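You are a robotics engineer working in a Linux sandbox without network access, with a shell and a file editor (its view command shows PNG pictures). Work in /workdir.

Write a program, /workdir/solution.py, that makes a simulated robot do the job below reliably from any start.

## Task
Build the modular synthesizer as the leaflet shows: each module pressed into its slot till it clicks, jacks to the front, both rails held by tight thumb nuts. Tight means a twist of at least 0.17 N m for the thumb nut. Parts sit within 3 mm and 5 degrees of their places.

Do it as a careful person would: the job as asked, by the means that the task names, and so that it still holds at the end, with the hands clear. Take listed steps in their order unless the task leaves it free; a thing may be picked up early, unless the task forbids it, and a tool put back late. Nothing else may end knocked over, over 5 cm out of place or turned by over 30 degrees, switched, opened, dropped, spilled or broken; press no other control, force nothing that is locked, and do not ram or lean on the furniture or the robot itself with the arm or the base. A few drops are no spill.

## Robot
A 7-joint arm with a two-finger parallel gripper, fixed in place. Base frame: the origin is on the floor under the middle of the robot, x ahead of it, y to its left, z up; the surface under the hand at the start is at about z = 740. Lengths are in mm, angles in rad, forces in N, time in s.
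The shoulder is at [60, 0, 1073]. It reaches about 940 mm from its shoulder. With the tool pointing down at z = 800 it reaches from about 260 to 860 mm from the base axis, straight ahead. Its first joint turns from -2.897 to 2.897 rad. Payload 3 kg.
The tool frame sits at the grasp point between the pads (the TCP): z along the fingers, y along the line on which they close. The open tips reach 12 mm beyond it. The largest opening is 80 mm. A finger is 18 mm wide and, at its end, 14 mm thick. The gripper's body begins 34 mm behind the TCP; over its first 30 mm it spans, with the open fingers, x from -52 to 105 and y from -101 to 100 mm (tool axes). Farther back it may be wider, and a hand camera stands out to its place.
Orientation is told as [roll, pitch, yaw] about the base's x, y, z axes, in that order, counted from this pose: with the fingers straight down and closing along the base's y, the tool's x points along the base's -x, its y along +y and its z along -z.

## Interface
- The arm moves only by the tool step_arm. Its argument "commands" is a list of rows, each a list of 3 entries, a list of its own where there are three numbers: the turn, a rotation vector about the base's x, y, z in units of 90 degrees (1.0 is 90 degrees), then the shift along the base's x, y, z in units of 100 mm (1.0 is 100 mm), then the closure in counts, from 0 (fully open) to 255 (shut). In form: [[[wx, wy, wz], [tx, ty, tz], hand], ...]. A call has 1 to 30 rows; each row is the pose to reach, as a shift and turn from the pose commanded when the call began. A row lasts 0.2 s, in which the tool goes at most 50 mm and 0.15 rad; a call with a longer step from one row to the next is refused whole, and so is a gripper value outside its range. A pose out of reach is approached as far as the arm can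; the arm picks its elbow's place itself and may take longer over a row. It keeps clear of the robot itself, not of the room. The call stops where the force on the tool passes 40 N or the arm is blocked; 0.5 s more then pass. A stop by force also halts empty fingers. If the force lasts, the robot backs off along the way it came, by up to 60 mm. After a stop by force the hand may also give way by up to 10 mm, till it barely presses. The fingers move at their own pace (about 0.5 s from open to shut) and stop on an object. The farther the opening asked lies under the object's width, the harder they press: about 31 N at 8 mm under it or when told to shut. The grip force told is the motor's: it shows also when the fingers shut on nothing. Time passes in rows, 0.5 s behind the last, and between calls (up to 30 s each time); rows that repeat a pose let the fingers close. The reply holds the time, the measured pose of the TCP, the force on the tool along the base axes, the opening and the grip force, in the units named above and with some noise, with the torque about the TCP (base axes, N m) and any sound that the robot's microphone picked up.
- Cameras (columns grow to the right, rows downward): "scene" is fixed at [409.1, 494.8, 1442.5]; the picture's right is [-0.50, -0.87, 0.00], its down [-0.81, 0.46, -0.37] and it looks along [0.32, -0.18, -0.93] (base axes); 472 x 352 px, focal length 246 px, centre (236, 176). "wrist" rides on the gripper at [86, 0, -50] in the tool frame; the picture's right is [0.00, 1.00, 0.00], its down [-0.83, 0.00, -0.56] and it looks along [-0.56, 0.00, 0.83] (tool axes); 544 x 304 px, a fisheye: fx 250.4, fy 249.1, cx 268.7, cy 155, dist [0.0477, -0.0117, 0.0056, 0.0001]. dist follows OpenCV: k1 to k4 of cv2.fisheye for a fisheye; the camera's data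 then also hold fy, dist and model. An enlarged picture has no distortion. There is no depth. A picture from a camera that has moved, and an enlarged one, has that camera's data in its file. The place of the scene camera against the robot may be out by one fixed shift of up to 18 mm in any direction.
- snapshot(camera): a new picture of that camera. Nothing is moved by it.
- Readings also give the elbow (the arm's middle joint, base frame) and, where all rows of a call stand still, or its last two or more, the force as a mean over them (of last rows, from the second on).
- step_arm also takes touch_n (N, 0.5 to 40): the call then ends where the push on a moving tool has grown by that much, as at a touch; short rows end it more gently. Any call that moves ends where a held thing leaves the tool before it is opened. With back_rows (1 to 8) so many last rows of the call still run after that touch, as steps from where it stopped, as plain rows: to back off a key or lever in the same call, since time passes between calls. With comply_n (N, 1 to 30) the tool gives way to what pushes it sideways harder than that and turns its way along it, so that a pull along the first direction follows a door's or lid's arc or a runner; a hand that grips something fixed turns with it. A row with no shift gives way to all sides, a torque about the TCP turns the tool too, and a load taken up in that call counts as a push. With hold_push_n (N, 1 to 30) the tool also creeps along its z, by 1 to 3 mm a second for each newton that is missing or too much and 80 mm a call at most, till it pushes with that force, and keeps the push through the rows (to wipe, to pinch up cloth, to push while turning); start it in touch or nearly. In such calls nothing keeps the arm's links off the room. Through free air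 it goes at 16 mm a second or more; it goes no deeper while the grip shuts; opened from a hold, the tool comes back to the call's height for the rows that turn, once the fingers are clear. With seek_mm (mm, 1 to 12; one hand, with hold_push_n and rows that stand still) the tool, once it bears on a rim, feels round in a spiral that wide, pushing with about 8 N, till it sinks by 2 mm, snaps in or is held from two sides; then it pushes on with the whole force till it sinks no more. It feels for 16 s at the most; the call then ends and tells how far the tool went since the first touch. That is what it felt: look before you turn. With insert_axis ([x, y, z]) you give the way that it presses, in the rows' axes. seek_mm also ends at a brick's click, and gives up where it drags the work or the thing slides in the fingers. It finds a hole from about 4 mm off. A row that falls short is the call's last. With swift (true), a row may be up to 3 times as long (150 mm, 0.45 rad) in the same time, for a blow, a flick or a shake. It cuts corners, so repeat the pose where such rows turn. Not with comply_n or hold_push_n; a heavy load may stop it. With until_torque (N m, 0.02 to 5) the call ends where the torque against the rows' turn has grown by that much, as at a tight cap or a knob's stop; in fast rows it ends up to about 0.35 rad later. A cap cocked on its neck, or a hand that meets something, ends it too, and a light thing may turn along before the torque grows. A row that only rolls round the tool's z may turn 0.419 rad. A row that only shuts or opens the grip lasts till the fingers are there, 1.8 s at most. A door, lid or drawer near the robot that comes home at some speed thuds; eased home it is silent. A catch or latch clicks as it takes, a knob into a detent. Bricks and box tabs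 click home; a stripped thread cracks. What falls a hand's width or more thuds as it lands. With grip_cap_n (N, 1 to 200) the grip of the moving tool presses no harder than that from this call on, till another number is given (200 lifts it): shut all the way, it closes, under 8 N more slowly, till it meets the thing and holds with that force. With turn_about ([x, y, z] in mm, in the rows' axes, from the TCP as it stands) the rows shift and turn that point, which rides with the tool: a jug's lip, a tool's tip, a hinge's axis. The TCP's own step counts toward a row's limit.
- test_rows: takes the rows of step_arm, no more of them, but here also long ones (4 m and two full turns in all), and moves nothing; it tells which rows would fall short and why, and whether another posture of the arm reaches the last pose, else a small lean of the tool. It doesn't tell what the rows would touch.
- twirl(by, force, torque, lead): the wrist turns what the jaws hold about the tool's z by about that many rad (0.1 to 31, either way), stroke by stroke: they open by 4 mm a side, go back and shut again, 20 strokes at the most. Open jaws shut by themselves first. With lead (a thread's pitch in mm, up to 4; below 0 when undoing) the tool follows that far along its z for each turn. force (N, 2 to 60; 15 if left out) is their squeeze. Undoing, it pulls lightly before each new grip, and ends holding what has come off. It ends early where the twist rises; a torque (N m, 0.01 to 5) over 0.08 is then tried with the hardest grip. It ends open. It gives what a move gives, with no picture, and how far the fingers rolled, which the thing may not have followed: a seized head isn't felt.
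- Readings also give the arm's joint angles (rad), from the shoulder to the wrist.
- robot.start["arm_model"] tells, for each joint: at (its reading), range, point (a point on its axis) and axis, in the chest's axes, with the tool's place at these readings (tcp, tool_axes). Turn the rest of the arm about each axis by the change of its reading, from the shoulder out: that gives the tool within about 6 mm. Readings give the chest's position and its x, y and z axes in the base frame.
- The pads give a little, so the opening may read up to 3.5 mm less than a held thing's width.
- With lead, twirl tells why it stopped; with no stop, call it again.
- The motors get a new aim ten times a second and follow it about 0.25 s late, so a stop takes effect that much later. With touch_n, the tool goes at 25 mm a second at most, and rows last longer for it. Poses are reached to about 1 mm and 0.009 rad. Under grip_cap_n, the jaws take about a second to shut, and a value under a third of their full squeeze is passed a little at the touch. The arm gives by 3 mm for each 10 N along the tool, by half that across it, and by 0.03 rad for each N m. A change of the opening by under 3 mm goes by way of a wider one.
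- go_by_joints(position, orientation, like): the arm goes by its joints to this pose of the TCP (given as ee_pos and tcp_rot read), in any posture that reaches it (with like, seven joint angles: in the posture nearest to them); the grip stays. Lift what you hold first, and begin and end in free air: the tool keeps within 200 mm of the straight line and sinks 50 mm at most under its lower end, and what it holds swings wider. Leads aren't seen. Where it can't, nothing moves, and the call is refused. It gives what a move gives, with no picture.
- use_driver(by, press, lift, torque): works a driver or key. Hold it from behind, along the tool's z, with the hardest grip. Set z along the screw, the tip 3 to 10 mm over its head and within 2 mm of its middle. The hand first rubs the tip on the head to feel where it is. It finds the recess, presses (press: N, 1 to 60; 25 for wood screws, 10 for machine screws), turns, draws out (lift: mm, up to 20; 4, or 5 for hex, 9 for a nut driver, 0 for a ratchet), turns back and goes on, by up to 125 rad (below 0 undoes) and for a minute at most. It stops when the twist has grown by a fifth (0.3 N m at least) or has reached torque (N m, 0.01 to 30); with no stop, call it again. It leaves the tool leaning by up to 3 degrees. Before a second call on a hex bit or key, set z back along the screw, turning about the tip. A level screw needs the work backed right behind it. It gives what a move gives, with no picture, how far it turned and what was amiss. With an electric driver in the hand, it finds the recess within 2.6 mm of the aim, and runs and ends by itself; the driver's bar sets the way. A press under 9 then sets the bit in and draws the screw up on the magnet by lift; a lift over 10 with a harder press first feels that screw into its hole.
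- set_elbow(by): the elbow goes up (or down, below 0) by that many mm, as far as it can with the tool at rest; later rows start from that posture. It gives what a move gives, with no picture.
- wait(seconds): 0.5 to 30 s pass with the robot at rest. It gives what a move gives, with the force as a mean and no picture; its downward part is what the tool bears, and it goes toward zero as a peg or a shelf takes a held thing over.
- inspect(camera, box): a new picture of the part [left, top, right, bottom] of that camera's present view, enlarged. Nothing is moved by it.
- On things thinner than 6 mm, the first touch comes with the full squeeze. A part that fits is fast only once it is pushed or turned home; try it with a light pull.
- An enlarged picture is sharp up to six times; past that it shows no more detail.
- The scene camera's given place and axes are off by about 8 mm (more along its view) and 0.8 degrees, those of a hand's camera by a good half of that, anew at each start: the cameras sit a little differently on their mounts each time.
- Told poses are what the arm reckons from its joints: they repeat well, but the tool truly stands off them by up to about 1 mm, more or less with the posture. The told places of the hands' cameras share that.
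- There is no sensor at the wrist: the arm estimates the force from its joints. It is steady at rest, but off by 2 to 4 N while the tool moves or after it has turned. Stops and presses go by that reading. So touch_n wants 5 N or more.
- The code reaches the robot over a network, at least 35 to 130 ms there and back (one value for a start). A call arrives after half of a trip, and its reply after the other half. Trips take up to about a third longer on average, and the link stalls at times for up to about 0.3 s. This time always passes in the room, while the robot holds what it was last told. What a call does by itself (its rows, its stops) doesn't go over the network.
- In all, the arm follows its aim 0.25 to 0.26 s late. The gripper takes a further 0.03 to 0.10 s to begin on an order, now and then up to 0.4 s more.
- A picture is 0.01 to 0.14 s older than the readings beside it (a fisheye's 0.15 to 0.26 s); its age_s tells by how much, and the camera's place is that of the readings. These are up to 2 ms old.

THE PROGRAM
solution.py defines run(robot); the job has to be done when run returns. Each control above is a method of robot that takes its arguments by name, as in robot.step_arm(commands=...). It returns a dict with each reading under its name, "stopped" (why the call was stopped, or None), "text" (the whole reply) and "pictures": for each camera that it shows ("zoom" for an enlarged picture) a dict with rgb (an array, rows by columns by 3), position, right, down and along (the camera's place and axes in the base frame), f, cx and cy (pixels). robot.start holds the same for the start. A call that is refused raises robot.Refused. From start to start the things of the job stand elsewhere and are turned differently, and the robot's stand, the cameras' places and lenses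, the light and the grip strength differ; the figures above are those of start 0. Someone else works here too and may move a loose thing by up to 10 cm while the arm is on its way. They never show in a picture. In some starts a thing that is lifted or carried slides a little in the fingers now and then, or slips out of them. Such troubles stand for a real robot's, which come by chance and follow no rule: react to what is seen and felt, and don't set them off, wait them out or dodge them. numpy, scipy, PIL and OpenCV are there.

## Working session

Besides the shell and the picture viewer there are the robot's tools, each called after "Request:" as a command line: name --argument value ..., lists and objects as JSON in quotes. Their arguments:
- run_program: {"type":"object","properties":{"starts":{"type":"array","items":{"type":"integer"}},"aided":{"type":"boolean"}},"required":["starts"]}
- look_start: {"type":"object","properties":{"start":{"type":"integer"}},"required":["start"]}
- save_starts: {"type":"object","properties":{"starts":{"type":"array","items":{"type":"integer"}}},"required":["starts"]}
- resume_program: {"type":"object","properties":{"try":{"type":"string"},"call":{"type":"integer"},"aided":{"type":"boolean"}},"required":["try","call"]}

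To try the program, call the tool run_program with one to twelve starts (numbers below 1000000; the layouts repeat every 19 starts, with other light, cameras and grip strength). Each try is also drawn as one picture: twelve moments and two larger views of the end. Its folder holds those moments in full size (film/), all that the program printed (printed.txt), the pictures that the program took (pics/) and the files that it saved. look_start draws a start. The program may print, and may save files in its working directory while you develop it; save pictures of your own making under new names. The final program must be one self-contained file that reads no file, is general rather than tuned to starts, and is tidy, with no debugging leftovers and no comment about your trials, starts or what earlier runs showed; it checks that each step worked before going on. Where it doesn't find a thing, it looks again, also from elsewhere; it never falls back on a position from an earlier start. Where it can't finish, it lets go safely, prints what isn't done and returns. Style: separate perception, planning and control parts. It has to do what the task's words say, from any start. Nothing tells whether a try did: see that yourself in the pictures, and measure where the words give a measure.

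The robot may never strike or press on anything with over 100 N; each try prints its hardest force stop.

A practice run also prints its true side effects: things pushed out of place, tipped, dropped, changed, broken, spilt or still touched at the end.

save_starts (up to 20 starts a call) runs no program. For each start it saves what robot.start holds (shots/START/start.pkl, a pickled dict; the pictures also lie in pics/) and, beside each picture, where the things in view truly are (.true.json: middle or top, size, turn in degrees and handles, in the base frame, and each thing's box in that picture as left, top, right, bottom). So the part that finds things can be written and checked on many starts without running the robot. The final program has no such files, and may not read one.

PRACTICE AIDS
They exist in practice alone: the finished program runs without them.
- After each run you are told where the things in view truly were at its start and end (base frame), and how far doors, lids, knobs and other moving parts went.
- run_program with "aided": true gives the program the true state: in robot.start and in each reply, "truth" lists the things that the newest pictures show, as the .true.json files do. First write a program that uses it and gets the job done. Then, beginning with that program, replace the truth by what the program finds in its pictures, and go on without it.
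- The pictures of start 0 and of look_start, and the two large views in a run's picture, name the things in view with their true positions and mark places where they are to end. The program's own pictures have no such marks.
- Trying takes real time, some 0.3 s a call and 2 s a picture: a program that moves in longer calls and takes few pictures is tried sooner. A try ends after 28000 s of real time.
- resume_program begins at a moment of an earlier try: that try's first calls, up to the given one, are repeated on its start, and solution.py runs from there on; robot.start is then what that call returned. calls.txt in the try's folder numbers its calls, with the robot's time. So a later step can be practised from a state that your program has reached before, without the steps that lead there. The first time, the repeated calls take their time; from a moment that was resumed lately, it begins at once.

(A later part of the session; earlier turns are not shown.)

```bash
cd /workdir && grep -v '^[0-9]* t[0-9]*    \.' runs/016_start27/log.txt | cut -c1-200 | sed -n '30,140p'; ls runs/016_start27 | head -20; cat runs/016_start27/printed.txt
```

```text
83 t102 ===== noise module
87 t106 confirm noise [680.99 289.59 784.98] [-0.05  0.06  0.08  0.   -0.   -0.11] 0.75 | err [ 0.99 -0.41 -1.02] yaw -90.0 tilt 0
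88 t106 take noise [680.99 289.59 811.38  -0.01   0.     0.  ] 34.0 0.0
98 t122 held noise [-0.18 -0.29  0.19 -0.26  0.3   0.17] 0.65 | err [ 0.42 -0.97 -0.53] yaw -90.0 tilt 1
98 t122 case [ 0.3  -0.25 -0.04  0.    0.    0.03] 0.74
116 t144 sits noise [ 3.83  0.87  2.83 -0.08 -4.52  0.22] [1.33 0.91 2.73] 0.6 | err [ 1.98 -0.26  1.93] yaw -89.0 tilt 0
116 t144 SETBACK the noise module has not clicked home
117 t145 ===== noise module
121 t147 confirm noise [731.46  18.93 793.81] [-0.19  1.1   0.61 -0.   -0.    0.57] 0.66 | err [ 0.46 -0.07 -0.19] yaw -89.0 tilt 0
122 t147 take noise [731.46  18.93 820.21  -0.78   0.     0.  ] 34.0 0.05
130 t158 held noise [ 0.49 -0.06 -0.58  0.07 -0.11  0.22] 0.64 | err [ 0.27 -0.15 -1.37] yaw -90.0 tilt 0
130 t158 case [-0.16  0.87 -0.17  0.   -0.   -0.01] 0.72
147 t179 sits noise [ 4.07  1.07  2.53  0.88 -4.66 -0.37] [1.49 0.59 2.42] 0.64 | err [2.   0.3  1.46] yaw -90.0 tilt 0
147 t179 SETBACK the noise module has not clicked home
148 t180 ===== noise module
152 t183 confirm noise [731.91  18.81 793.16] [ 0.4   0.1   0.13 -0.   -0.   -0.64] 0.62 | err [ 0.91 -0.19 -0.84] yaw -90.0 tilt 0
153 t183 take noise [731.91  18.81 819.56  -0.8    0.     0.  ] 34.0 0.05
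163 t196 held noise [-0.53  0.38 -0.15 -0.26 -0.06  0.63] 0.64 | err [ 0.29 -0.54 -0.79] yaw -89.0 tilt 0
163 t196 case [-0.15  0.24 -0.09  0.   -0.    0.  ] 0.73
180 t217 sits noise [ 4.5   0.72  2.52  0.73 -4.78 -0.12] [1.86 0.32 2.41] 0.65 | err [2.21 0.27 1.35] yaw -90.0 tilt 0
180 t217 SETBACK the noise module has not clicked home
181 t218 ===== noise module
185 t221 confirm noise [732.12  19.07 793.64] [ 0.77  0.12  0.69 -0.   -0.   -0.02] 0.65 | err [ 1.12  0.07 -0.36] yaw -90.0 tilt 0
186 t221 take noise [732.12  19.07 820.04  -0.79   0.    -0.  ] 34.0 0.05
196 t234 held noise [ 0.34 -0.12 -0.11 -0.27 -0.58  0.34] 0.63 | err [-0.02 -0.15 -0.98] yaw -90.0 tilt 1
196 t234 case [ 0.11 -0.07  0.16  0.   -0.   -0.01] 0.73
213 t255 sits noise [ 4.02  1.24  2.67  0.98 -4.56 -0.27] [1.5  0.7  2.57] 0.62 | err [1.97 0.58 1.68] yaw -90.0 tilt 0
213 t255 SETBACK the noise module has not clicked home
214 t256 ===== noise module
218 t258 confirm noise [731.76  19.07 793.21] [ 0.29  0.19  0.11 -0.   -0.   -0.56] 0.63 | err [ 0.76  0.07 -0.79] yaw -90.0 tilt 0
219 t258 take noise [731.76  19.07 819.61  -0.8    0.     0.  ] 34.0 0.05
225 t268 held noise [ 0.06 -0.   -0.02 -0.59 -0.02  0.65] 0.63 | err [-0.21 -0.62 -1.2 ] yaw -89.0 tilt 0
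225 t268 case [-0.05  0.35 -0.13  0.   -0.    0.  ] 0.71
242 t288 sits noise [ 4.35  0.79  2.5   0.8  -4.67  0.01] [1.77 0.34 2.39] 0.62 | err [2.19 0.57 1.36] yaw -90.0 tilt 0
242 t288 SETBACK the noise module has not clicked home
243 t290 ===== noise module
247 t292 confirm noise [731.69  19.44 793.45] [ 0.26  0.22  0.48 -0.   -0.    0.21] 0.63 | err [ 0.69  0.44 -0.55] yaw -90.0 tilt 0
248 t292 take noise [731.69  19.44 819.85  -0.78   0.     0.  ] 34.0 0.05
254 t302 held noise [ 0.28 -0.3  -0.2  -0.39 -0.07 -0.03] 0.64 | err [-0.14 -0.44 -0.75] yaw -90.0 tilt 0
254 t302 case [-0.12  0.05 -0.19  0.   -0.   -0.01] 0.72
271 t323 sits noise [ 0.24  1.04  0.81  1.04 -0.14  0.18] [0.16 0.46 0.81] 0.65 | err [ 0.47  0.74 -0.41] yaw -90.0 tilt 0
271 t323 case [ 0.23 -0.01  0.11  0.    0.   -0.08] 0.81
271 t323 ===== filter module
275 t327 confirm filter [679.99 224.57 784.7 ] [-0.77 -0.03 -0.05  0.    0.    0.11] 0.79 | err [-0.01 -0.43 -1.3 ] yaw -90.0 tilt 0
276 t327 take filter [679.99 224.57 811.1   -0.     0.     0.  ] 34.0 0.0
283 t340 held filter [-0.3   0.12  0.27 -0.28  0.17  0.33] 0.63 | err [-0.19 -0.38 -0.93] yaw -90.0 tilt 0
283 t340 case [0.04 0.14 0.02 0.   0.   0.12] 0.73
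300 t361 sits filter [-0.32 -0.26  0.48  0.16  0.11 -0.22] [-0.26 -0.35  0.48] 0.82 | err [ 0.27  0.05 -0.62] yaw -90.0 tilt 0
300 t361 case [-0.3  -0.3  -0.13  0.   -0.   -0.08] 0.82
300 t361 ===== envelope module
304 t364 confirm envelope [680.38 159.97 784.69] [-0.4   0.65  0.35  0.    0.   -0.14] 0.74 | err [ 0.38 -0.03 -1.31] yaw -90.0 tilt 0
305 t364 take envelope [680.38 159.97 811.09  -0.     0.     0.  ] 34.0 0.0
315 t379 held envelope [-0.03 -0.42  0.42 -0.57  0.42  0.05] 0.65 | err [ 0.76 -0.32 -0.58] yaw -90.0 tilt 1
315 t379 case [ 0.07  0.06  0.03  0.    0.   -0.04] 0.76
332 t400 sits envelope [ 0.33  0.07 -0.09  0.07 -0.2  -0.34] [ 0.22  0.03 -0.09] 0.7 | err [ 0.5   0.19 -1.28] yaw -90.0 tilt 0
332 t400 case [-0.15  0.02  0.03 -0.   -0.   -0.06] 0.8
332 t400 ===== delay module
336 t404 confirm delay [ 680.18 -369.79  784.71] [ 1.43  0.61 -0.43  0.    0.   -0.34] 0.73 | err [ 0.18  0.21 -1.29] yaw -90.0 tilt 0
337 t404 take delay [ 680.18 -369.79  811.11   -0.      0.      0.  ] 34.0 0.0
344 t417 held delay [-0.38 -0.38  0.28 -0.54  0.31  0.27] 0.66 | err [ 0.77 -0.58 -0.82] yaw -90.0 tilt 0
344 t417 case [ 0.42 -0.18  0.27  0.    0.    0.  ] 0.72
361 t437 sits delay [-0.51  0.34  0.91  0.12  0.28  0.23] [-0.36  0.28  0.91] 0.77 | err [ 0.05 -0.73  0.01] yaw -90.0 tilt 0
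361 t437 SETBACK the delay module has not clicked home
362 t438 ===== delay module
366 t440 confirm delay [731.47 -97.78 793.07] [ 0.07  0.22 -0.04 -0.   -0.    0.19] 0.76 | err [ 0.47 -0.78 -0.93] yaw -90.0 tilt 0
367 t440 take delay [731.47 -97.78 819.47  -0.79   0.    -0.  ] 34.0 0.05
377 t453 held delay [-0.34 -0.05  0.76 -0.26  0.05  0.42] 0.61 | err [-0.24 -0.26 -0.97] yaw -90.0 tilt 0
377 t453 case [-0.54  0.05  0.23  0.   -0.    0.05] 0.76
394 t474 sits delay [ 0.8   0.36 -0.27  0.2  -0.12 -0.25] [ 0.74  0.25 -0.27] 0.78 | err [ 0.65  0.3  -0.94] yaw -90.0 tilt 0
394 t474 case [ 0.53  0.06 -0.13  0.    0.   -0.05] 0.77
394 t474 ===== output module
398 t478 confirm output [ 680.17 -240.16  784.9 ] [ 1.    0.12 -0.21 -0.    0.   -0.05] 0.76 | err [ 0.17 -0.16 -1.1 ] yaw -90.0 tilt 0
399 t478 take output [ 680.17 -240.16  811.3    -0.      0.     -0.  ] 34.0 0.0
406 t490 held output [-0.3  -0.08 -0.26 -0.33  0.15 -0.11] 0.66 | err [-0.4  -0.25 -1.06] yaw -90.0 tilt 0
406 t490 case [-1.   -0.12 -0.61  0.    0.    0.13] 0.66
423 t510 sits output [0.68 0.84 0.34 0.06 0.16 0.29] [0.77 0.81 0.34] 0.85 | err [ 0.26 -0.2  -1.06] yaw -90.0 tilt 0
423 t510 case [ 0.96  0.71 -0.2   0.    0.   -0.06] 0.73
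423 t510 ===== back rail
427 t513 confirm rail [605.8  -39.51 765.04] [-0.65  0.08 -0.21  0.    0.   -0.04] 0.91 | err [-0.2   0.49 -0.96] yaw -90.0 tilt 0
427 t513 case [-0.23 -0.11  0.05  0.    0.    0.01] 0.68
428 t513 take rail [604.46 -39.52 776.99   1.58  -0.2   -0.15] 30.0 0.19
434 t526 held rail [ 0.12 -0.   -0.26 -0.26  0.   -0.58] 0.25 | err [ 0.59  0.88 -0.85] yaw -90.0 tilt 5
434 t526 case [ 0.28 -0.    0.    0.    0.   -0.25] 0.66
448 t543 sits rail [-0.28 -0.44  0.4  -0.05 -0.73  0.23] [-0.28 -0.44  0.4 ] 0.65 | err [ 0.31  0.25 -1.45] yaw -90.0 tilt 0
448 t543 case [ 0.29  0.06  0.32 -0.   -0.    0.19] 0.66
448 t543 ===== front rail
452 t546 confirm rail [558.1  -39.87 764.92] [-0.09 -0.42 -0.4  -0.    0.   -0.02] 0.91 | err [ 0.1   0.13 -1.08] yaw -90.0 tilt 0
452 t546 case [-0.33 -0.19  0.05  0.    0.    0.02] 0.67
453 t546 take rail [558.1  -39.87 775.42   1.57  -0.     0.  ] 30.0 0.0
463 t563 held rail [0.54 0.   0.02 0.35 0.   0.27] 0.27 | err [ 0.77 -0.47 -1.16] yaw -90.0 tilt 1
463 t563 case [-1.46  0.    0.06 -0.   -0.    0.26] 0.7
477 t579 sits rail [ 0.89 -0.28 -0.14  0.21 -0.84 -0.19] [ 0.89 -0.28 -0.14] 0.77 | err [ 0.98 -0.46 -1.56] yaw -90.0 tilt 0
477 t579 case [ 1.5   0.5   0.05  0.    0.   -0.07] 0.64
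477 t579 ===== back left nut
481 t583 confirm nut [809.06 159.78 760.11] [-0.03  0.68  0.33  0.   -0.    0.01] 0.72 | err [ 0.06 -0.22  0.11] yaw 114.0 tilt 0
482 t583 take nut [809.06 159.78 767.91   0.52   0.    -0.  ] 38.4 0.02
490 t595 held nut [ 0.23  0.12  0.83  0.35 -0.08  0.  ] 0.74 | err [ 0.11 -0.26  0.55] yaw 115.0 tilt 0
490 t595 case [ 0.55 -0.25 -0.09 -0.   -0.    0.04] 0.69
502 t607 sits nut [-1.28 -0.85  1.61  0.31 -0.02 -0.  ] [-1.28 -0.89  1.61] 0.75 | err [-0.35 -0.57  0.84] yaw 113.0 tilt 0
502 t607 ===== tightening the back left nut
505 t612 nut [ 0.03 -0.5   7.64 -0.    0.   -0.  ] 0.74 | err [ 0.96 -0.19  0.68] yaw 113.0 tilt 0
512 t623 probe | err [ 0.96 -0.19  1.68] yaw -94.0 tilt 0
514 t628 probe | err [ 0.96 -0.19  1.68] yaw 60.0 tilt 0
516 t634 probe | err [ 0.96 -0.19  2.68] yaw -147.0 tilt 0
518 t639 probe | err [ 0.96 -0.19  2.68] yaw 7.0 tilt 0
520 t644 probe | err [ 0.96 -0.19  3.68] yaw 162.0 tilt 0
522 t650 probe | err [ 0.96 -0.19  3.68] yaw -44.0 tilt 0
524 t655 probe | err [ 0.96 -0.19  4.68] yaw 109.0 tilt 0
526 t660 probe | err [ 0.96 -0.19  5.68] yaw -98.0 tilt 0
528 t666 probe | err [ 0.96 -0.19  5.68] yaw 55.0 tilt 0
530 t671 probe | err [ 0.96 -0.19  6.68] yaw -152.0 tilt 0
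calls.txt
film
film.png
log.txt
pics
printed.txt
solution.py
v003.pkl
v006.pkl
v009.pkl
v012.pkl
v015.pkl
v018.pkl
v021.pkl
v024.pkl
v034.pkl
v053.pkl
v058.pkl
v066.pkl
v083.pkl
oscillator module: the oscillator module has not clicked home
noise module: the noise module has not clicked home
noise module: the noise module has not clicked home
noise module: the noise module has not clicked home
noise module: the noise module has not clicked home
noise module: the noise module has not clicked home
delay module: the delay module has not clicked home
tightening the back left nut: the arm was stopped: stopped in row 17: the force on the tool passed its limit at 40 N (the readings are from after the stop); the commanded pose is now the measured one
tightening the back left nut: the arm was stopped: stopped in row 17: the force on the tool passed its limit at 45 N (the readings are from after the stop); the commanded pose is now the measured one
The synthesizer is built.
```

```bash
cd /workdir && awk '$1>=502' runs/016_start27/log.txt | cut -c1-260
```

```text
502 t607 sits nut [-1.28 -0.85  1.61  0.31 -0.02 -0.  ] [-1.28 -0.89  1.61] 0.75 | err [-0.35 -0.57  0.84] yaw 113.0 tilt 0
502 t607 ===== tightening the back left nut
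503 t608    . [797.6, 90.0, 857.1] [-0.002, 0.002, 0.52] F [-1.49, 0.06, -0.65] Tz 0.08 g 31.9 0.0
504 t612    . [797.9, 89.0, 854.4] [-0.002, 0.0, 2.112] F [2.6, 2.4, 1.4] Tz -0.12 g 31.9 0.1
505 t612 nut [ 0.03 -0.5   7.64 -0.    0.   -0.  ] 0.74 | err [ 0.96 -0.19  0.68] yaw 113.0 tilt 0
506 t614    . [797.9, 89.1, 835.8] [-0.002, 0.0, 2.112] F [-0.3, 0.0, 1.1] Tz -0.07 g 31.9 0.1
507 t615    . [798.0, 89.1, 836.0] [-0.003, 0.0, 2.112] F [-0.4, -0.3, 0.9] Tz -0.04 g 31.9 0.0
508 t616    . [798.2, 88.2, 835.5] [0.005, -0.002, 2.112] F [-1.3, 0.6, 1.4] Tz 0.04 g 31.9 0.1
509 t617    . [798.0, 89.1, 835.8] [-0.004, 0.0, 2.112] F [-1.3, 0.7, 0.3] Tz -0.04 g 31.9 0.1
510 t618    . [797.9, 89.1, 835.6] [-0.004, 0.0, 2.112] F [-1.0, 0.3, 0.3] Tz -0.01 g 31.9 0.2
511 t623    . [798.0, 87.7, 834.9] [0.007, 0.003, 2.115] F [-0.8, 0.7, -0.1] Tz -0.1 g 31.9 0.0
512 t623 probe | err [ 0.96 -0.19  1.68] yaw -94.0 tilt 0
513 t628    . [798.0, 88.4, 833.6] [0.005, -0.002, 2.117] F [-0.2, 0.3, 0.9] Tz 0.0 g 32.1 0.0
514 t628 probe | err [ 0.96 -0.19  1.68] yaw 60.0 tilt 0
515 t634    . [798.0, 89.2, 833.2] [0.005, -0.002, 2.117] F [-2.2, 0.7, 1.6] Tz -0.07 g 32.2 0.0
516 t634 probe | err [ 0.96 -0.19  2.68] yaw -147.0 tilt 0
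517 t639    . [797.7, 88.4, 832.5] [0.005, 0.004, 2.12] F [-0.8, 0.0, 0.1] Tz -0.05 g 32.1 0.0
518 t639 probe | err [ 0.96 -0.19  2.68] yaw 7.0 tilt 0
519 t644    . [797.7, 88.6, 832.2] [0.004, -0.002, 2.117] F [-0.2, 0.8, 0.3] Tz -0.06 g 32.0 0.1
520 t644 probe | err [ 0.96 -0.19  3.68] yaw 162.0 tilt 0
521 t650    . [797.7, 89.0, 831.7] [0.005, -0.002, 2.115] F [-0.4, -0.2, 1.7] Tz -0.06 g 32.7 0.1
522 t650 probe | err [ 0.96 -0.19  3.68] yaw -44.0 tilt 0
523 t655    . [797.9, 88.4, 831.2] [0.005, -0.003, 2.114] F [-0.1, 0.6, 0.3] Tz -0.04 g 32.6 0.1
524 t655 probe | err [ 0.96 -0.19  4.68] yaw 109.0 tilt 0
525 t660    . [797.9, 87.9, 830.6] [0.005, 0.0, 2.116] F [-1.5, 0.5, 1.8] Tz -0.03 g 32.6 0.0
526 t660 probe | err [ 0.96 -0.19  5.68] yaw -98.0 tilt 0
527 t666    . [797.6, 88.6, 830.1] [0.004, 0.002, 2.116] F [-0.5, -0.7, -0.4] Tz 0.05 g 32.8 0.2
528 t666 probe | err [ 0.96 -0.19  5.68] yaw 55.0 tilt 0
529 t671    . [798.0, 88.7, 830.0] [0.005, -0.003, 2.115] F [-1.9, 0.4, -0.5] Tz -0.01 g 32.1 0.1
530 t671 probe | err [ 0.96 -0.19  6.68] yaw -152.0 tilt 0
531 t677    . [797.9, 88.7, 829.3] [0.005, 0.002, 2.115] F [-0.9, 0.4, -0.3] Tz 0.04 g 32.1 0.1
532 t677 probe | err [-0.04 -0.19  6.68] yaw 85.0 tilt 0
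533 t682    . [798.1, 88.6, 828.3] [0.004, -0.002, 2.116] F [-0.9, 0.5, 0.6] Tz -0.09 g 32.3 0.1
534 t682 probe | err [-0.04 -0.19  6.68] yaw 83.0 tilt 0
535 t687    . [798.3, 88.7, 827.9] [0.005, 0.003, 2.117] F [-0.9, 0.6, 0.4] Tz -0.02 g 32.1 0.0
536 t687 probe | err [ 0.96 -0.19  6.68] yaw 81.0 tilt 0
537 t692    . [798.0, 88.0, 827.7] [0.002, 0.0, 2.115] F [-0.3, 0.3, -0.6] Tz -0.04 g 31.9 0.0
538 t692 probe | err [-0.04 -0.19  6.68] yaw 80.0 tilt 0
539 t697    . [798.0, 89.3, 826.7] [-0.004, 0.004, -0.403] F [-5.4, -6.5, -1.2] Tz 0.31 g 32.1 0.1 stops so far: 1, the hardest at 40 N stopped in row 17: the force on the tool passed its limit at 40 N (the readings are from after the stop); the commanded pose
539 t697 SETBACK the arm was stopped: stopped in row 17: the force on the tool passed its limit at 40 N (the readings are from after the stop); the commanded pose is now the measured one
540 t699    . [798.0, 88.9, 903.2] [-0.004, 0.002, -0.405] F [-5.3, -4.9, -4.1] Tz 0.29 g 32.1 0.0 stops so far: 1, the hardest at 40 N
540 t699 ===== tightening the back left nut
541 t700    . [798.0, 89.0, 903.0] [-0.004, 0.004, -0.407] F [-5.09, -4.78, -3.6] Tz 0.23 g 32.1 0.0 stops so far: 1, the hardest at 40 N
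542 t705    . [797.6, 88.9, 879.1] [0.004, 0.0, 2.116] F [-0.6, 1.6, 0.9] Tz 0.06 g 32.1 0.1 stops so far: 1, the hardest at 40 N
543 t706    . [797.4, 88.8, 855.9] [-0.003, 0.0, 2.104] F [-0.6, 1.5, 0.6] Tz 0.01 g 32.1 0.0 stops so far: 1, the hardest at 40 N
544 t706 nut [ 0.5  -0.86  1.06  0.    0.   -0.  ] 0.65 | err [ 0.42 -0.54  0.1 ] yaw 76.0 tilt 0
545 t708    . [798.8, 88.8, 828.5] [-0.001, 0.0, 2.115] F [0.0, 0.2, 1.3] Tz 0.04 g 32.1 0.0 stops so far: 1, the hardest at 40 N
546 t709    . [798.9, 88.7, 829.9] [-0.003, 0.0, 2.115] F [0.2, 0.1, 0.1] Tz 0.0 g 32.1 0.1 stops so far: 1, the hardest at 40 N
547 t710    . [797.9, 88.3, 828.9] [0.006, -0.001, 2.115] F [1.0, -0.2, 0.4] Tz 0.09 g 32.1 0.0 stops so far: 1, the hardest at 40 N
548 t711    . [799.1, 88.5, 828.8] [-0.004, 0.0, 2.107] F [-0.1, -1.6, 0.4] Tz 0.07 g 32.1 0.1 stops so far: 1, the hardest at 40 N
549 t712    . [798.0, 88.1, 829.4] [0.001, 0.0, 2.112] F [-0.3, -0.2, 0.7] Tz -0.04 g 32.1 0.0 stops so far: 1, the hardest at 40 N
550 t717    . [798.3, 87.8, 828.4] [0.005, 0.004, 2.119] F [-0.4, 0.3, -1.1] Tz 0.0 g 32.3 0.2 stops so far: 1, the hardest at 40 N
551 t717 probe | err [ 0.42 -0.54  0.1 ] yaw 76.0 tilt 0
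552 t722    . [798.6, 88.1, 828.8] [0.003, -0.005, 2.113] F [0.9, -2.0, 0.2] Tz 0.07 g 32.4 0.2 stops so far: 1, the hardest at 40 N
553 t722 probe | err [ 0.42 -0.54  0.1 ] yaw 76.0 tilt 0
554 t728    . [798.5, 87.9, 828.1] [0.005, 0.0, 2.115] F [0.1, -1.9, 0.2] Tz 0.01 g 32.2 0.0 stops so far: 1, the hardest at 40 N
555 t728 probe | err [ 0.42 -0.54  0.1 ] yaw 74.0 tilt 0
556 t739    . [797.6, 88.7, 828.0] [0.003, 0.0, 2.072] F [-0.04, -0.72, 0.29] Tz 0.14 g 37.7 0.0 stops so far: 1, the hardest at 40 N fingers rolled: 0.035 strokes: 2 stopped: the twist at the wrist rose to the torque asked for
557 t739 probe | err [ 0.42 -0.54  0.1 ] yaw 74.0 tilt 0
558 t741    . [797.7, 88.7, 847.8] [0.003, 0.0, 2.111] F [-0.2, 0.5, -0.8] Tz -0.01 g 37.7 0.1 stops so far: 1, the hardest at 40 N
559 t741 nut [ 0.24 -0.54  1.69 -0.   -0.   -0.  ] 0.69 | err [ 0.16 -0.22  0.73] yaw 74.0 tilt 0
560 t741 nut [ 0.23 -0.61  1.77 -0.   -0.   -0.  ] 0.7 | err [ 0.15 -0.3   0.81] yaw 74.0 tilt 0
561 t743    . [798.1, 88.7, 830.4] [-0.006, 0.002, 2.112] F [-0.6, -1.9, 1.8] Tz 0.09 g 37.7 0.0 stops so far: 1, the hardest at 40 N
562 t744    . [797.8, 88.7, 828.9] [0.005, 0.0, 2.112] F [-0.8, -2.0, 1.6] Tz 0.04 g 37.7 0.0 stops so far: 1, the hardest at 40 N
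563 t745    . [798.8, 89.1, 830.2] [0.004, 0.0, 2.112] F [0.5, -1.5, 0.5] Tz 0.1 g 37.7 0.1 stops so far: 1, the hardest at 40 N
564 t746    . [797.7, 88.3, 830.2] [-0.005, 0.002, 2.112] F [0.5, -1.0, 0.4] Tz 0.11 g 37.7 0.0 stops so far: 1, the hardest at 40 N
565 t747    . [798.5, 89.0, 829.5] [-0.003, 0.002, 2.112] F [0.0, -1.0, 0.1] Tz 0.11 g 37.7 0.1 stops so far: 1, the hardest at 40 N
566 t752    . [798.3, 89.3, 829.3] [0.002, -0.005, 2.12] F [-0.5, -2.0, 0.9] Tz -0.04 g 37.4 0.0 stops so far: 1, the hardest at 40 N
567 t752 probe | err [ 1.15 -0.3   0.81] yaw 74.0 tilt 0
568 t758    . [798.5, 88.3, 828.6] [0.002, -0.002, 2.114] F [-0.3, -1.2, 0.2] Tz -0.04 g 37.3 0.0 stops so far: 1, the hardest at 40 N
569 t758 probe | err [ 0.15 -0.3   0.81] yaw 74.0 tilt 0
570 t763    . [798.7, 88.5, 827.8] [0.002, -0.005, 2.122] F [0.5, -1.2, 0.8] Tz 0.05 g 37.5 0.1 stops so far: 1, the hardest at 40 N
571 t763 probe | err [ 0.15 -0.3   0.81] yaw 73.0 tilt 0
572 t768    . [787.3, 92.2, 825.3] [-0.01, 0.033, -0.19] F [-5.0, -5.3, -1.7] Tz 0.12 g 41.4 0.0 stops so far: 2, the hardest at 45 N stopped in row 17: the force on the tool passed its limit at 45 N (the readings are from after the stop); the commanded pose i
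572 t768 SETBACK the arm was stopped: stopped in row 17: the force on the tool passed its limit at 45 N (the readings are from after the stop); the commanded pose is now the measured one
573 t770    . [789.0, 91.5, 901.6] [-0.005, 0.023, -0.192] F [-6.0, -6.3, -3.8] Tz 0.26 g 38.4 0.0 stops so far: 2, the hardest at 45 N
573 t770 ===== tightening the back left nut
574 t771    . [789.0, 91.5, 901.4] [-0.005, 0.023, -0.192] F [-5.41, -6.46, -3.8] Tz 0.25 g 32.4 0.1 stops so far: 2, the hardest at 45 N
575 t776    . [798.4, 89.1, 850.3] [-0.005, 0.002, 2.116] F [0.3, -0.7, -0.1] Tz 0.13 g 32.4 0.0 stops so far: 2, the hardest at 45 N
576 t776 nut [ 2.2 -0.5  0.6  0.   0.  -0. ] 0.63 | err [ 0.12  0.82 -0.36] yaw 72.0 tilt 0
577 t778    . [799.6, 88.8, 828.1] [-0.005, 0.002, 2.116] F [0.7, -0.8, 1.1] Tz -0.04 g 32.4 0.1 stops so far: 2, the hardest at 45 N
578 t779    . [800.7, 88.8, 829.3] [0.004, 0.0, 2.107] F [-1.9, -1.5, 1.5] Tz -0.06 g 32.4 0.0 stops so far: 2, the hardest at 45 N
579 t780    . [800.5, 88.8, 827.8] [0.004, 0.0, 2.107] F [-1.3, -1.2, 2.0] Tz -0.02 g 32.4 0.1 stops so far: 2, the hardest at 45 N
580 t781    . [799.1, 88.5, 829.1] [-0.005, 0.002, 2.115] F [-0.8, -0.8, 0.9] Tz -0.16 g 32.4 0.0 stops so far: 2, the hardest at 45 N
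581 t782    . [800.8, 88.8, 828.8] [0.002, -0.009, 2.115] F [-0.5, -0.6, 0.1] Tz 0.03 g 32.4 0.0 stops so far: 2, the hardest at 45 N
582 t787    . [800.5, 87.9, 827.7] [0.004, -0.007, 2.115] F [0.0, -1.5, 1.2] Tz -0.12 g 32.5 0.1 stops so far: 2, the hardest at 45 N
583 t787 probe | err [ 1.12 -0.18 -0.36] yaw 72.0 tilt 0
584 t792    . [800.9, 89.1, 828.7] [0.004, -0.002, 2.12] F [-0.4, -1.5, 1.1] Tz -0.07 g 32.6 0.1 stops so far: 2, the hardest at 45 N
585 t792 probe | err [ 1.12 -0.18 -0.36] yaw 72.0 tilt 0
586 t804    . [799.7, 88.0, 828.3] [0.0, -0.003, 2.033] F [-0.18, -0.23, 0.43] Tz -0.09 g 37.7 0.1 stops so far: 2, the hardest at 45 N fingers rolled: 0.035 strokes: 2 stopped: the twist at the wrist rose to the torque asked for
587 t804 probe | err [ 1.12 -0.18 -0.36] yaw 72.0 tilt 0
588 t806    . [799.5, 88.3, 848.2] [0.0, -0.003, 2.113] F [0.1, -0.3, 0.3] Tz -0.12 g 37.7 0.1 stops so far: 2, the hardest at 45 N
589 t806 nut [ 1.95 -0.32  1.22 -0.    0.   -0.  ] 0.67 | err [ 0.87 -0.    0.26] yaw 72.0 tilt 0
590 t806 nut [ 1.96 -0.39  1.29 -0.    0.   -0.  ] 0.68 | err [ 0.88 -0.07  0.33] yaw 72.0 tilt 0
591 t808    . [799.8, 88.4, 828.9] [0.004, 0.005, 2.112] F [0.0, -0.1, 1.2] Tz 0.03 g 37.7 0.0 stops so far: 2, the hardest at 45 N
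592 t809    . [800.3, 89.1, 829.6] [0.0, -0.003, 2.112] F [0.5, -0.9, 1.2] Tz 0.08 g 37.7 0.0 stops so far: 2, the hardest at 45 N
593 t810    . [800.3, 89.2, 829.6] [0.0, -0.003, 2.112] F [0.6, -1.0, 1.2] Tz 0.08 g 37.7 0.0 stops so far: 2, the hardest at 45 N
594 t811    . [799.1, 88.3, 829.4] [-0.002, 0.003, 2.112] F [-0.7, -1.0, 0.0] Tz 0.06 g 37.7 0.1 stops so far: 2, the hardest at 45 N
595 t812    . [800.2, 88.8, 829.2] [-0.002, 0.003, 2.112] F [-0.9, -0.6, -0.1] Tz 0.01 g 37.7 0.1 stops so far: 2, the hardest at 45 N
596 t817    . [800.1, 88.9, 828.3] [0.002, 0.002, 2.112] F [-0.2, -0.3, 0.5] Tz 0.08 g 37.5 0.0 stops so far: 2, the hardest at 45 N
597 t817 probe | err [ 0.88 -0.07  0.33] yaw 71.0 tilt 0
598 t823    . [800.5, 89.5, 828.3] [0.002, 0.004, 2.117] F [-0.9, 0.2, -0.1] Tz 0.06 g 37.5 0.1 stops so far: 2, the hardest at 45 N
599 t823 probe | err [ 0.88 -0.07  0.33] yaw 71.0 tilt 0
600 t829    . [800.1, 89.0, 828.4] [0.002, -0.001, 2.112] F [0.9, -0.3, -0.2] Tz 0.09 g 37.6 0.1 stops so far: 2, the hardest at 45 N
601 t829 probe | err [-0.12 -0.07  0.33] yaw 71.0 tilt 0
602 t834    . [800.8, 89.1, 828.5] [0.001, 0.004, 2.114] F [-0.2, 0.4, 0.3] Tz 0.08 g 37.3 0.1 stops so far: 2, the hardest at 45 N
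603 t834 probe | err [-0.12 -0.07  0.33] yaw 70.0 tilt 0
604 t846    . [799.6, 88.8, 827.6] [0.0, 0.002, 2.005] F [0.94, -0.98, 1.19] Tz 0.07 g 37.7 0.0 stops so far: 2, the hardest at 45 N fingers rolled: 0.035 strokes: 2 stopped: the twist at the wrist rose to the torque asked for
605 t846 probe | err [-0.12 -0.07  0.33] yaw 70.0 tilt 0
606 t848    . [799.2, 88.9, 847.5] [0.0, 0.002, 2.112] F [-1.1, -0.5, -0.4] Tz 0.05 g 37.7 0.1 stops so far: 2, the hardest at 45 N
607 t848 nut [ 2.29 -0.41  1.46  0.    0.   -0.  ] 0.67 | err [ 0.21 -0.1   0.5 ] yaw 70.0 tilt 0
608 t848 nut [ 2.23 -0.42  1.5   0.    0.   -0.  ] 0.68 | err [ 0.16 -0.1   0.54] yaw 70.0 tilt 0
609 t850    . [800.2, 89.0, 830.2] [0.0, 0.002, 2.112] F [2.3, 0.9, 0.9] Tz 0.01 g 37.7 0.0 stops so far: 2, the hardest at 45 N
610 t851    . [800.3, 88.9, 828.6] [-0.002, -0.007, 2.112] F [1.2, 0.3, 1.4] Tz 0.08 g 37.7 0.1 stops so far: 2, the hardest at 45 N
611 t852    . [800.3, 88.9, 829.8] [0.0, 0.002, 2.112] F [1.0, 0.1, 1.1] Tz 0.03 g 37.7 0.1 stops so far: 2, the hardest at 45 N
612 t857    . [800.7, 88.6, 829.8] [0.005, 0.005, 2.117] F [0.2, 1.2, 1.5] Tz -0.08 g 37.5 0.0 stops so far: 2, the hardest at 45 N
613 t857 probe | err [ 0.16 -0.1   0.54] yaw 70.0 tilt 0
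614 t863    . [800.5, 89.1, 828.5] [0.007, 0.003, 2.117] F [0.7, -0.3, 0.1] Tz 0.04 g 37.5 0.0 stops so far: 2, the hardest at 45 N
615 t863 probe | err [ 0.16 -0.1   0.54] yaw 70.0 tilt 0
616 t868    . [800.4, 89.4, 828.8] [0.005, 0.0, 2.119] F [2.6, 0.6, 0.5] Tz 0.02 g 37.7 0.0 stops so far: 2, the hardest at 45 N
617 t868 probe | err [ 0.16 -0.1   0.54] yaw 70.0 tilt 0
618 t874    . [799.7, 90.4, 828.4] [0.005, 0.005, 2.119] F [0.9, 0.8, 1.7] Tz 0.11 g 37.6 0.1 stops so far: 2, the hardest at 45 N
619 t874 probe | err [ 0.16 -0.1   0.54] yaw 70.0 tilt 0
620 t886    . [799.8, 88.8, 828.6] [0.0, 0.003, 2.004] F [0.7, 0.55, 0.46] Tz 0.14 g 37.7 0.0 stops so far: 2, the hardest at 45 N fingers rolled: 0.035 strokes: 2 stopped: the twist at the wrist rose to the torque asked for
621 t886 probe | err [ 0.16 -0.1   0.54] yaw 70.0 tilt 0
622 t887    . [799.9, 88.2, 848.9] [0.0, 0.004, 2.112] F [1.2, 0.8, 0.4] Tz 0.07 g 37.7 0.0 stops so far: 2, the hardest at 45 N
623 t887 nut [ 2.35 -0.37  0.92  0.    0.   -0.  ] 0.67 | err [ 0.27 -0.05 -0.04] yaw 70.0 tilt 0
624 t889    . [800.3, 88.9, 902.4] [0.0, 0.004, 2.112] F [2.2, 0.6, -0.3] Tz -0.02 g 37.7 0.0 stops so far: 2, the hardest at 45 N
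```

```bash
cd /workdir && awk '$1>=276 && $1<=361' runs/016_start27/log.txt | cut -c1-200
```

```text
276 t327 take filter [679.99 224.57 811.1   -0.     0.     0.  ] 34.0 0.0
277 t329    . [693.0, 223.9, 898.6] [-0.007, 0.103, 0.002] F [0.31, 0.5, 1.1] Tz -0.22 g 34.0 0.1
278 t330    . [680.5, 225.4, 841.8] [0.002, 0.0, 0.002] F [1.5, 1.1, 1.1] Tz -0.12 g 34.0 0.1
279 t333    . [679.9, 223.8, 810.6] [0.001, 0.0, -0.007] F [0.0, 1.5, 0.6] Tz -0.05 g 34.0 0.1
280 t334    . [679.7, 224.8, 810.6] [0.001, 0.0, -0.007] F [-0.6, 0.9, 0.2] Tz 0.11 g 34.0 0.0
281 t335    . [680.1, 225.3, 810.5] [0.001, 0.0, -0.007] F [-0.07, 0.64, 0.36] Tz -0.11 g 19.6 37.4
282 t340    . [730.7, -20.6, 869.7] [-0.002, -0.001, -0.002] F [-0.1, 0.3, -0.6] Tz -0.1 g 19.6 36.5
283 t340 held filter [-0.3   0.12  0.27 -0.28  0.17  0.33] 0.63 | err [-0.19 -0.38 -0.93] yaw -90.0 tilt 0
283 t340 case [0.04 0.14 0.02 0.   0.   0.12] 0.73
284 t341    . [731.7, -19.6, 862.5] [0.01, -0.006, -0.002] F [-0.3, 0.4, -0.8] Tz 0.03 g 19.6 36.8
285 t342    . [731.7, -19.9, 863.1] [-0.002, 0.002, -0.011] F [-0.4, -0.7, -1.2] Tz 0.0 g 19.6 36.8
286 t343    . [731.6, -19.9, 862.8] [0.009, -0.005, -0.002] F [-0.1, 0.8, -2.0] Tz -0.05 g 19.6 37.0
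287 t344    . [731.6, -20.0, 862.7] [0.009, -0.003, -0.002] F [-0.5, 0.8, -1.9] Tz -0.05 g 19.6 37.4
288 t345    . [730.6, -20.2, 863.7] [0.002, -0.007, -0.01] F [0.8, -0.5, -1.2] Tz -0.02 g 19.6 36.6
289 t346    . [731.7, -19.5, 861.9] [0.005, 0.003, -0.002] F [0.1, 0.4, -1.8] Tz -0.01 g 19.6 36.6
290 t347    . [731.7, -19.7, 863.2] [0.006, -0.005, -0.003] F [0.4, -0.4, -1.2] Tz -0.1 g 19.6 36.9
291 t348    . [731.1, -21.0, 863.0] [0.005, -0.005, -0.012] F [-0.1, 0.3, -1.8] Tz 0.07 g 19.6 36.9
292 t351    . [731.2, -19.8, 822.2] [0.004, 0.0, -0.007] F [-0.1, -1.3, -0.3] Tz -0.12 g 19.6 37.1
293 t353    . [731.6, -19.8, 819.9] [0.004, 0.0, -0.007] F [-0.11, -0.43, 3.02] Tz -0.09 g 19.6 36.7
294 t354    . [731.5, -20.2, 818.7] [0.004, 0.0, -0.007] F [-1.72, -2.54, 7.96] Tz -0.15 g 19.6 37.0 heard: snap
295 t356    . [731.5, -20.2, 818.7] [0.004, 0.0, -0.007] F [0.49, -2.53, 2.73] Tz -0.12 g 19.6 36.7
296 t358    . [731.5, -20.1, 818.7] [0.004, 0.0, -0.007] F [-0.34, -0.9, 0.79] Tz -0.11 g 24.6 0.0
297 t359    . [731.0, -19.4, 852.5] [0.004, 0.0, -0.007] F [0.0, -0.5, 0.2] Tz -0.12 g 24.6 0.0
299 t361    . [738.3, -20.7, 907.7] [-0.005, -0.002, 0.002] F [-0.7, 0.7, 0.4] Tz -0.17 g 24.6 0.0
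300 t361 sits filter [-0.32 -0.26  0.48  0.16  0.11 -0.22] [-0.26 -0.35  0.48] 0.82 | err [ 0.27  0.05 -0.62] yaw -90.0 tilt 0
300 t361 case [-0.3  -0.3  -0.13  0.   -0.   -0.08] 0.82
300 t361 ===== envelope module
301 t362    . [738.2, -20.6, 907.5] [-0.005, -0.002, 0.002] F [-0.53, 0.39, 0.68] Tz -0.2 g 79.6 0.1
303 t364    . [693.5, 159.4, 897.6] [0.002, 0.099, -0.004] F [0.1, -0.7, 0.2] Tz -0.23 g 79.6 0.0
304 t364 confirm envelope [680.38 159.97 784.69] [-0.4   0.65  0.35  0.    0.   -0.14] 0.74 | err [ 0.38 -0.03 -1.31] yaw -90.0 tilt 0
305 t364 take envelope [680.38 159.97 811.09  -0.     0.     0.  ] 34.0 0.0
306 t366    . [693.6, 159.1, 897.6] [0.004, 0.099, -0.004] F [-0.23, -1.26, 0.26] Tz -0.2 g 34.0 0.0
307 t367    . [680.0, 159.8, 841.9] [-0.003, 0.003, -0.003] F [0.1, -0.3, 1.3] Tz -0.05 g 34.0 0.1
308 t370    . [680.9, 160.6, 810.3] [-0.002, -0.004, -0.004] F [-0.8, -0.4, -0.8] Tz -0.05 g 34.0 0.1
309 t370    . [679.8, 159.8, 811.6] [0.003, 0.003, -0.003] F [0.5, 0.0, -2.7] Tz -0.15 g 34.0 0.1
310 t372    . [681.1, 160.1, 811.3] [0.003, 0.003, -0.003] F [0.0, 0.4, -2.2] Tz -0.08 g 34.0 0.0
311 t372    . [680.1, 159.9, 810.5] [-0.005, 0.002, -0.004] F [-0.4, 0.0, -0.7] Tz -0.04 g 34.0 0.1
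312 t374    . [679.9, 159.8, 811.6] [0.005, -0.005, -0.003] F [-0.9, -1.1, -0.6] Tz -0.05 g 34.0 0.1
313 t375    . [679.9, 159.8, 811.6] [0.005, -0.005, -0.003] F [-1.05, -1.5, -0.43] Tz -0.02 g 19.6 37.1
314 t379    . [731.0, -59.1, 869.9] [-0.004, -0.003, -0.007] F [-0.4, 0.4, -1.9] Tz -0.04 g 19.6 36.2
315 t379 held envelope [-0.03 -0.42  0.42 -0.57  0.42  0.05] 0.65 | err [ 0.76 -0.32 -0.58] yaw -90.0 tilt 1
315 t379 case [ 0.07  0.06  0.03  0.    0.   -0.04] 0.76
316 t380    . [731.0, -59.2, 863.2] [0.01, -0.003, -0.002] F [1.0, -0.8, -1.2] Tz -0.07 g 19.6 37.0
317 t381    . [730.3, -58.3, 864.2] [0.01, -0.003, -0.002] F [0.3, -0.4, -2.6] Tz -0.07 g 19.6 36.8
318 t382    . [729.7, -59.4, 863.3] [0.012, -0.012, -0.002] F [-0.1, 0.2, -2.5] Tz -0.01 g 19.6 36.9
319 t383    . [730.4, -59.1, 863.3] [0.012, -0.012, -0.002] F [-0.6, 1.1, -2.1] Tz -0.08 g 19.6 36.6
320 t384    . [730.7, -59.2, 863.7] [0.01, -0.004, -0.002] F [-0.4, 1.8, -1.8] Tz -0.15 g 19.5 37.0
321 t385    . [730.3, -58.2, 863.6] [0.01, -0.004, -0.002] F [-0.2, 0.9, -1.9] Tz -0.12 g 19.5 37.1
322 t386    . [730.5, -59.1, 863.4] [0.008, -0.012, -0.009] F [-1.0, 1.1, -2.2] Tz -0.05 g 19.5 36.8
323 t387    . [730.6, -59.1, 864.3] [0.005, -0.005, 0.0] F [-0.6, 1.1, -3.1] Tz -0.07 g 19.5 37.2
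324 t390    . [730.5, -59.4, 823.0] [0.015, -0.009, -0.007] F [0.8, -1.1, 0.4] Tz 0.05 g 19.6 36.7
325 t392    . [730.3, -59.4, 820.7] [0.014, -0.007, -0.005] F [-0.18, -2.17, 2.55] Tz 0.07 g 19.5 36.7
326 t393    . [730.8, -59.4, 819.7] [0.012, -0.007, -0.007] F [-1.77, -1.45, 7.25] Tz -0.09 g 19.5 37.6 heard: snap
327 t395    . [730.8, -59.4, 819.7] [0.012, -0.007, -0.007] F [-0.62, -1.61, 4.36] Tz 0.08 g 19.5 36.8
328 t397    . [730.8, -59.4, 819.6] [0.014, -0.007, -0.007] F [0.09, -1.88, 1.26] Tz 0.01 g 24.5 0.0
329 t398    . [729.9, -59.2, 853.2] [0.014, -0.007, -0.007] F [1.4, -0.6, 0.2] Tz -0.04 g 24.5 0.0
331 t400    . [738.0, -60.2, 907.2] [0.0, 0.002, 0.0] F [-0.1, -1.8, 0.8] Tz -0.02 g 24.5 0.0
332 t400 sits envelope [ 0.33  0.07 -0.09  0.07 -0.2  -0.34] [ 0.22  0.03 -0.09] 0.7 | err [ 0.5   0.19 -1.28] yaw -90.0 tilt 0
332 t400 case [-0.15  0.02  0.03 -0.   -0.   -0.06] 0.8
332 t400 ===== delay module
333 t401    . [738.0, -60.2, 907.2] [0.0, 0.002, 0.0] F [-0.1, -2.0, 0.82] Tz -0.06 g 80.0 0.0
335 t404    . [690.6, -370.4, 898.9] [0.004, 0.094, 0.004] F [0.9, -1.2, 0.6] Tz -0.01 g 80.0 0.1
336 t404 confirm delay [ 680.18 -369.79  784.71] [ 1.43  0.61 -0.43  0.    0.   -0.34] 0.73 | err [ 0.18  0.21 -1.29] yaw -90.0 tilt 0
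337 t404 take delay [ 680.18 -369.79  811.11   -0.      0.      0.  ] 34.0 0.0
338 t406    . [690.9, -370.3, 899.1] [0.0, 0.098, 0.004] F [0.72, -0.91, 0.27] Tz -0.02 g 33.5 0.0
339 t407    . [680.2, -369.7, 841.5] [-0.002, 0.005, -0.007] F [0.3, -1.1, 0.8] Tz 0.05 g 33.5 0.1
340 t409    . [680.1, -369.9, 810.5] [0.002, -0.003, -0.007] F [1.0, -0.3, 0.7] Tz -0.13 g 33.5 0.0
341 t410    . [680.2, -369.8, 810.7] [0.0, -0.003, -0.007] F [0.8, -0.4, 0.6] Tz -0.11 g 33.5 0.0
342 t412    . [680.1, -369.9, 810.7] [0.0, -0.003, -0.007] F [0.5, -0.47, 1.02] Tz -0.11 g 19.6 37.1
343 t417    . [731.0, -97.5, 868.9] [0.0, 0.0, 0.0] F [-0.5, -0.5, -0.3] Tz -0.02 g 19.6 37.2
344 t417 held delay [-0.38 -0.38  0.28 -0.54  0.31  0.27] 0.66 | err [ 0.77 -0.58 -0.82] yaw -90.0 tilt 0
344 t417 case [ 0.42 -0.18  0.27  0.    0.    0.  ] 0.72
345 t418    . [732.3, -98.2, 864.4] [0.012, -0.005, -0.008] F [0.3, 0.1, -1.6] Tz 0.03 g 19.6 37.0
346 t419    . [731.3, -98.8, 862.3] [0.011, -0.005, -0.008] F [0.8, -0.3, -1.6] Tz -0.05 g 19.6 37.1
347 t420    . [730.9, -97.6, 863.0] [0.011, -0.005, -0.008] F [0.9, -0.8, -1.0] Tz -0.02 g 19.6 37.2
348 t421    . [732.1, -98.2, 863.6] [0.004, -0.009, -0.009] F [-0.4, -0.9, -1.2] Tz -0.09 g 19.6 36.5
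349 t422    . [731.2, -98.4, 863.1] [0.012, -0.005, -0.009] F [0.3, -0.1, -0.9] Tz -0.08 g 19.6 36.5
350 t423    . [731.1, -98.4, 862.8] [0.01, -0.005, -0.009] F [-0.4, -0.4, -0.5] Tz -0.06 g 19.6 37.7
351 t424    . [732.3, -98.1, 863.7] [0.01, -0.005, -0.009] F [-1.2, -0.6, -0.6] Tz -0.02 g 19.6 36.4
352 t425    . [731.2, -98.3, 862.6] [0.01, -0.005, -0.009] F [0.4, 0.0, -1.4] Tz -0.13 g 19.6 36.8
353 t428    . [731.8, -97.9, 823.2] [0.007, -0.007, -0.003] F [-0.4, 0.1, 0.1] Tz 0.01 g 19.6 37.3
354 t430    . [731.9, -98.1, 820.0] [0.007, -0.007, -0.003] F [-1.42, 0.27, 2.57] Tz 0.04 g 19.6 36.9
355 t431    . [731.4, -98.3, 819.0] [0.007, -0.005, -0.004] F [-2.6, 0.27, 9.09] Tz 0.06 g 19.6 37.6 heard: snap
356 t433    . [731.4, -98.3, 819.0] [0.005, -0.005, -0.004] F [-0.51, -0.07, 4.23] Tz 0.0 g 19.6 37.5
357 t434    . [731.5, -98.3, 818.3] [0.005, -0.005, -0.004] F [-0.24, -1.12, 2.74] Tz 0.11 g 24.7 0.3 heard: pop
358 t435    . [731.1, -97.7, 853.4] [0.005, -0.005, -0.004] F [-0.1, 0.1, -1.0] Tz 0.06 g 24.6 0.0
360 t437    . [737.7, -99.1, 906.3] [0.003, 0.002, -0.004] F [-0.2, -0.4, 0.1] Tz 0.06 g 24.6 0.1
361 t437 sits delay [-0.51  0.34  0.91  0.12  0.28  0.23] [-0.36  0.28  0.91] 0.77 | err [ 0.05 -0.73  0.01] yaw -90.0 tilt 0
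361 t437 SETBACK the delay module has not clicked home
```

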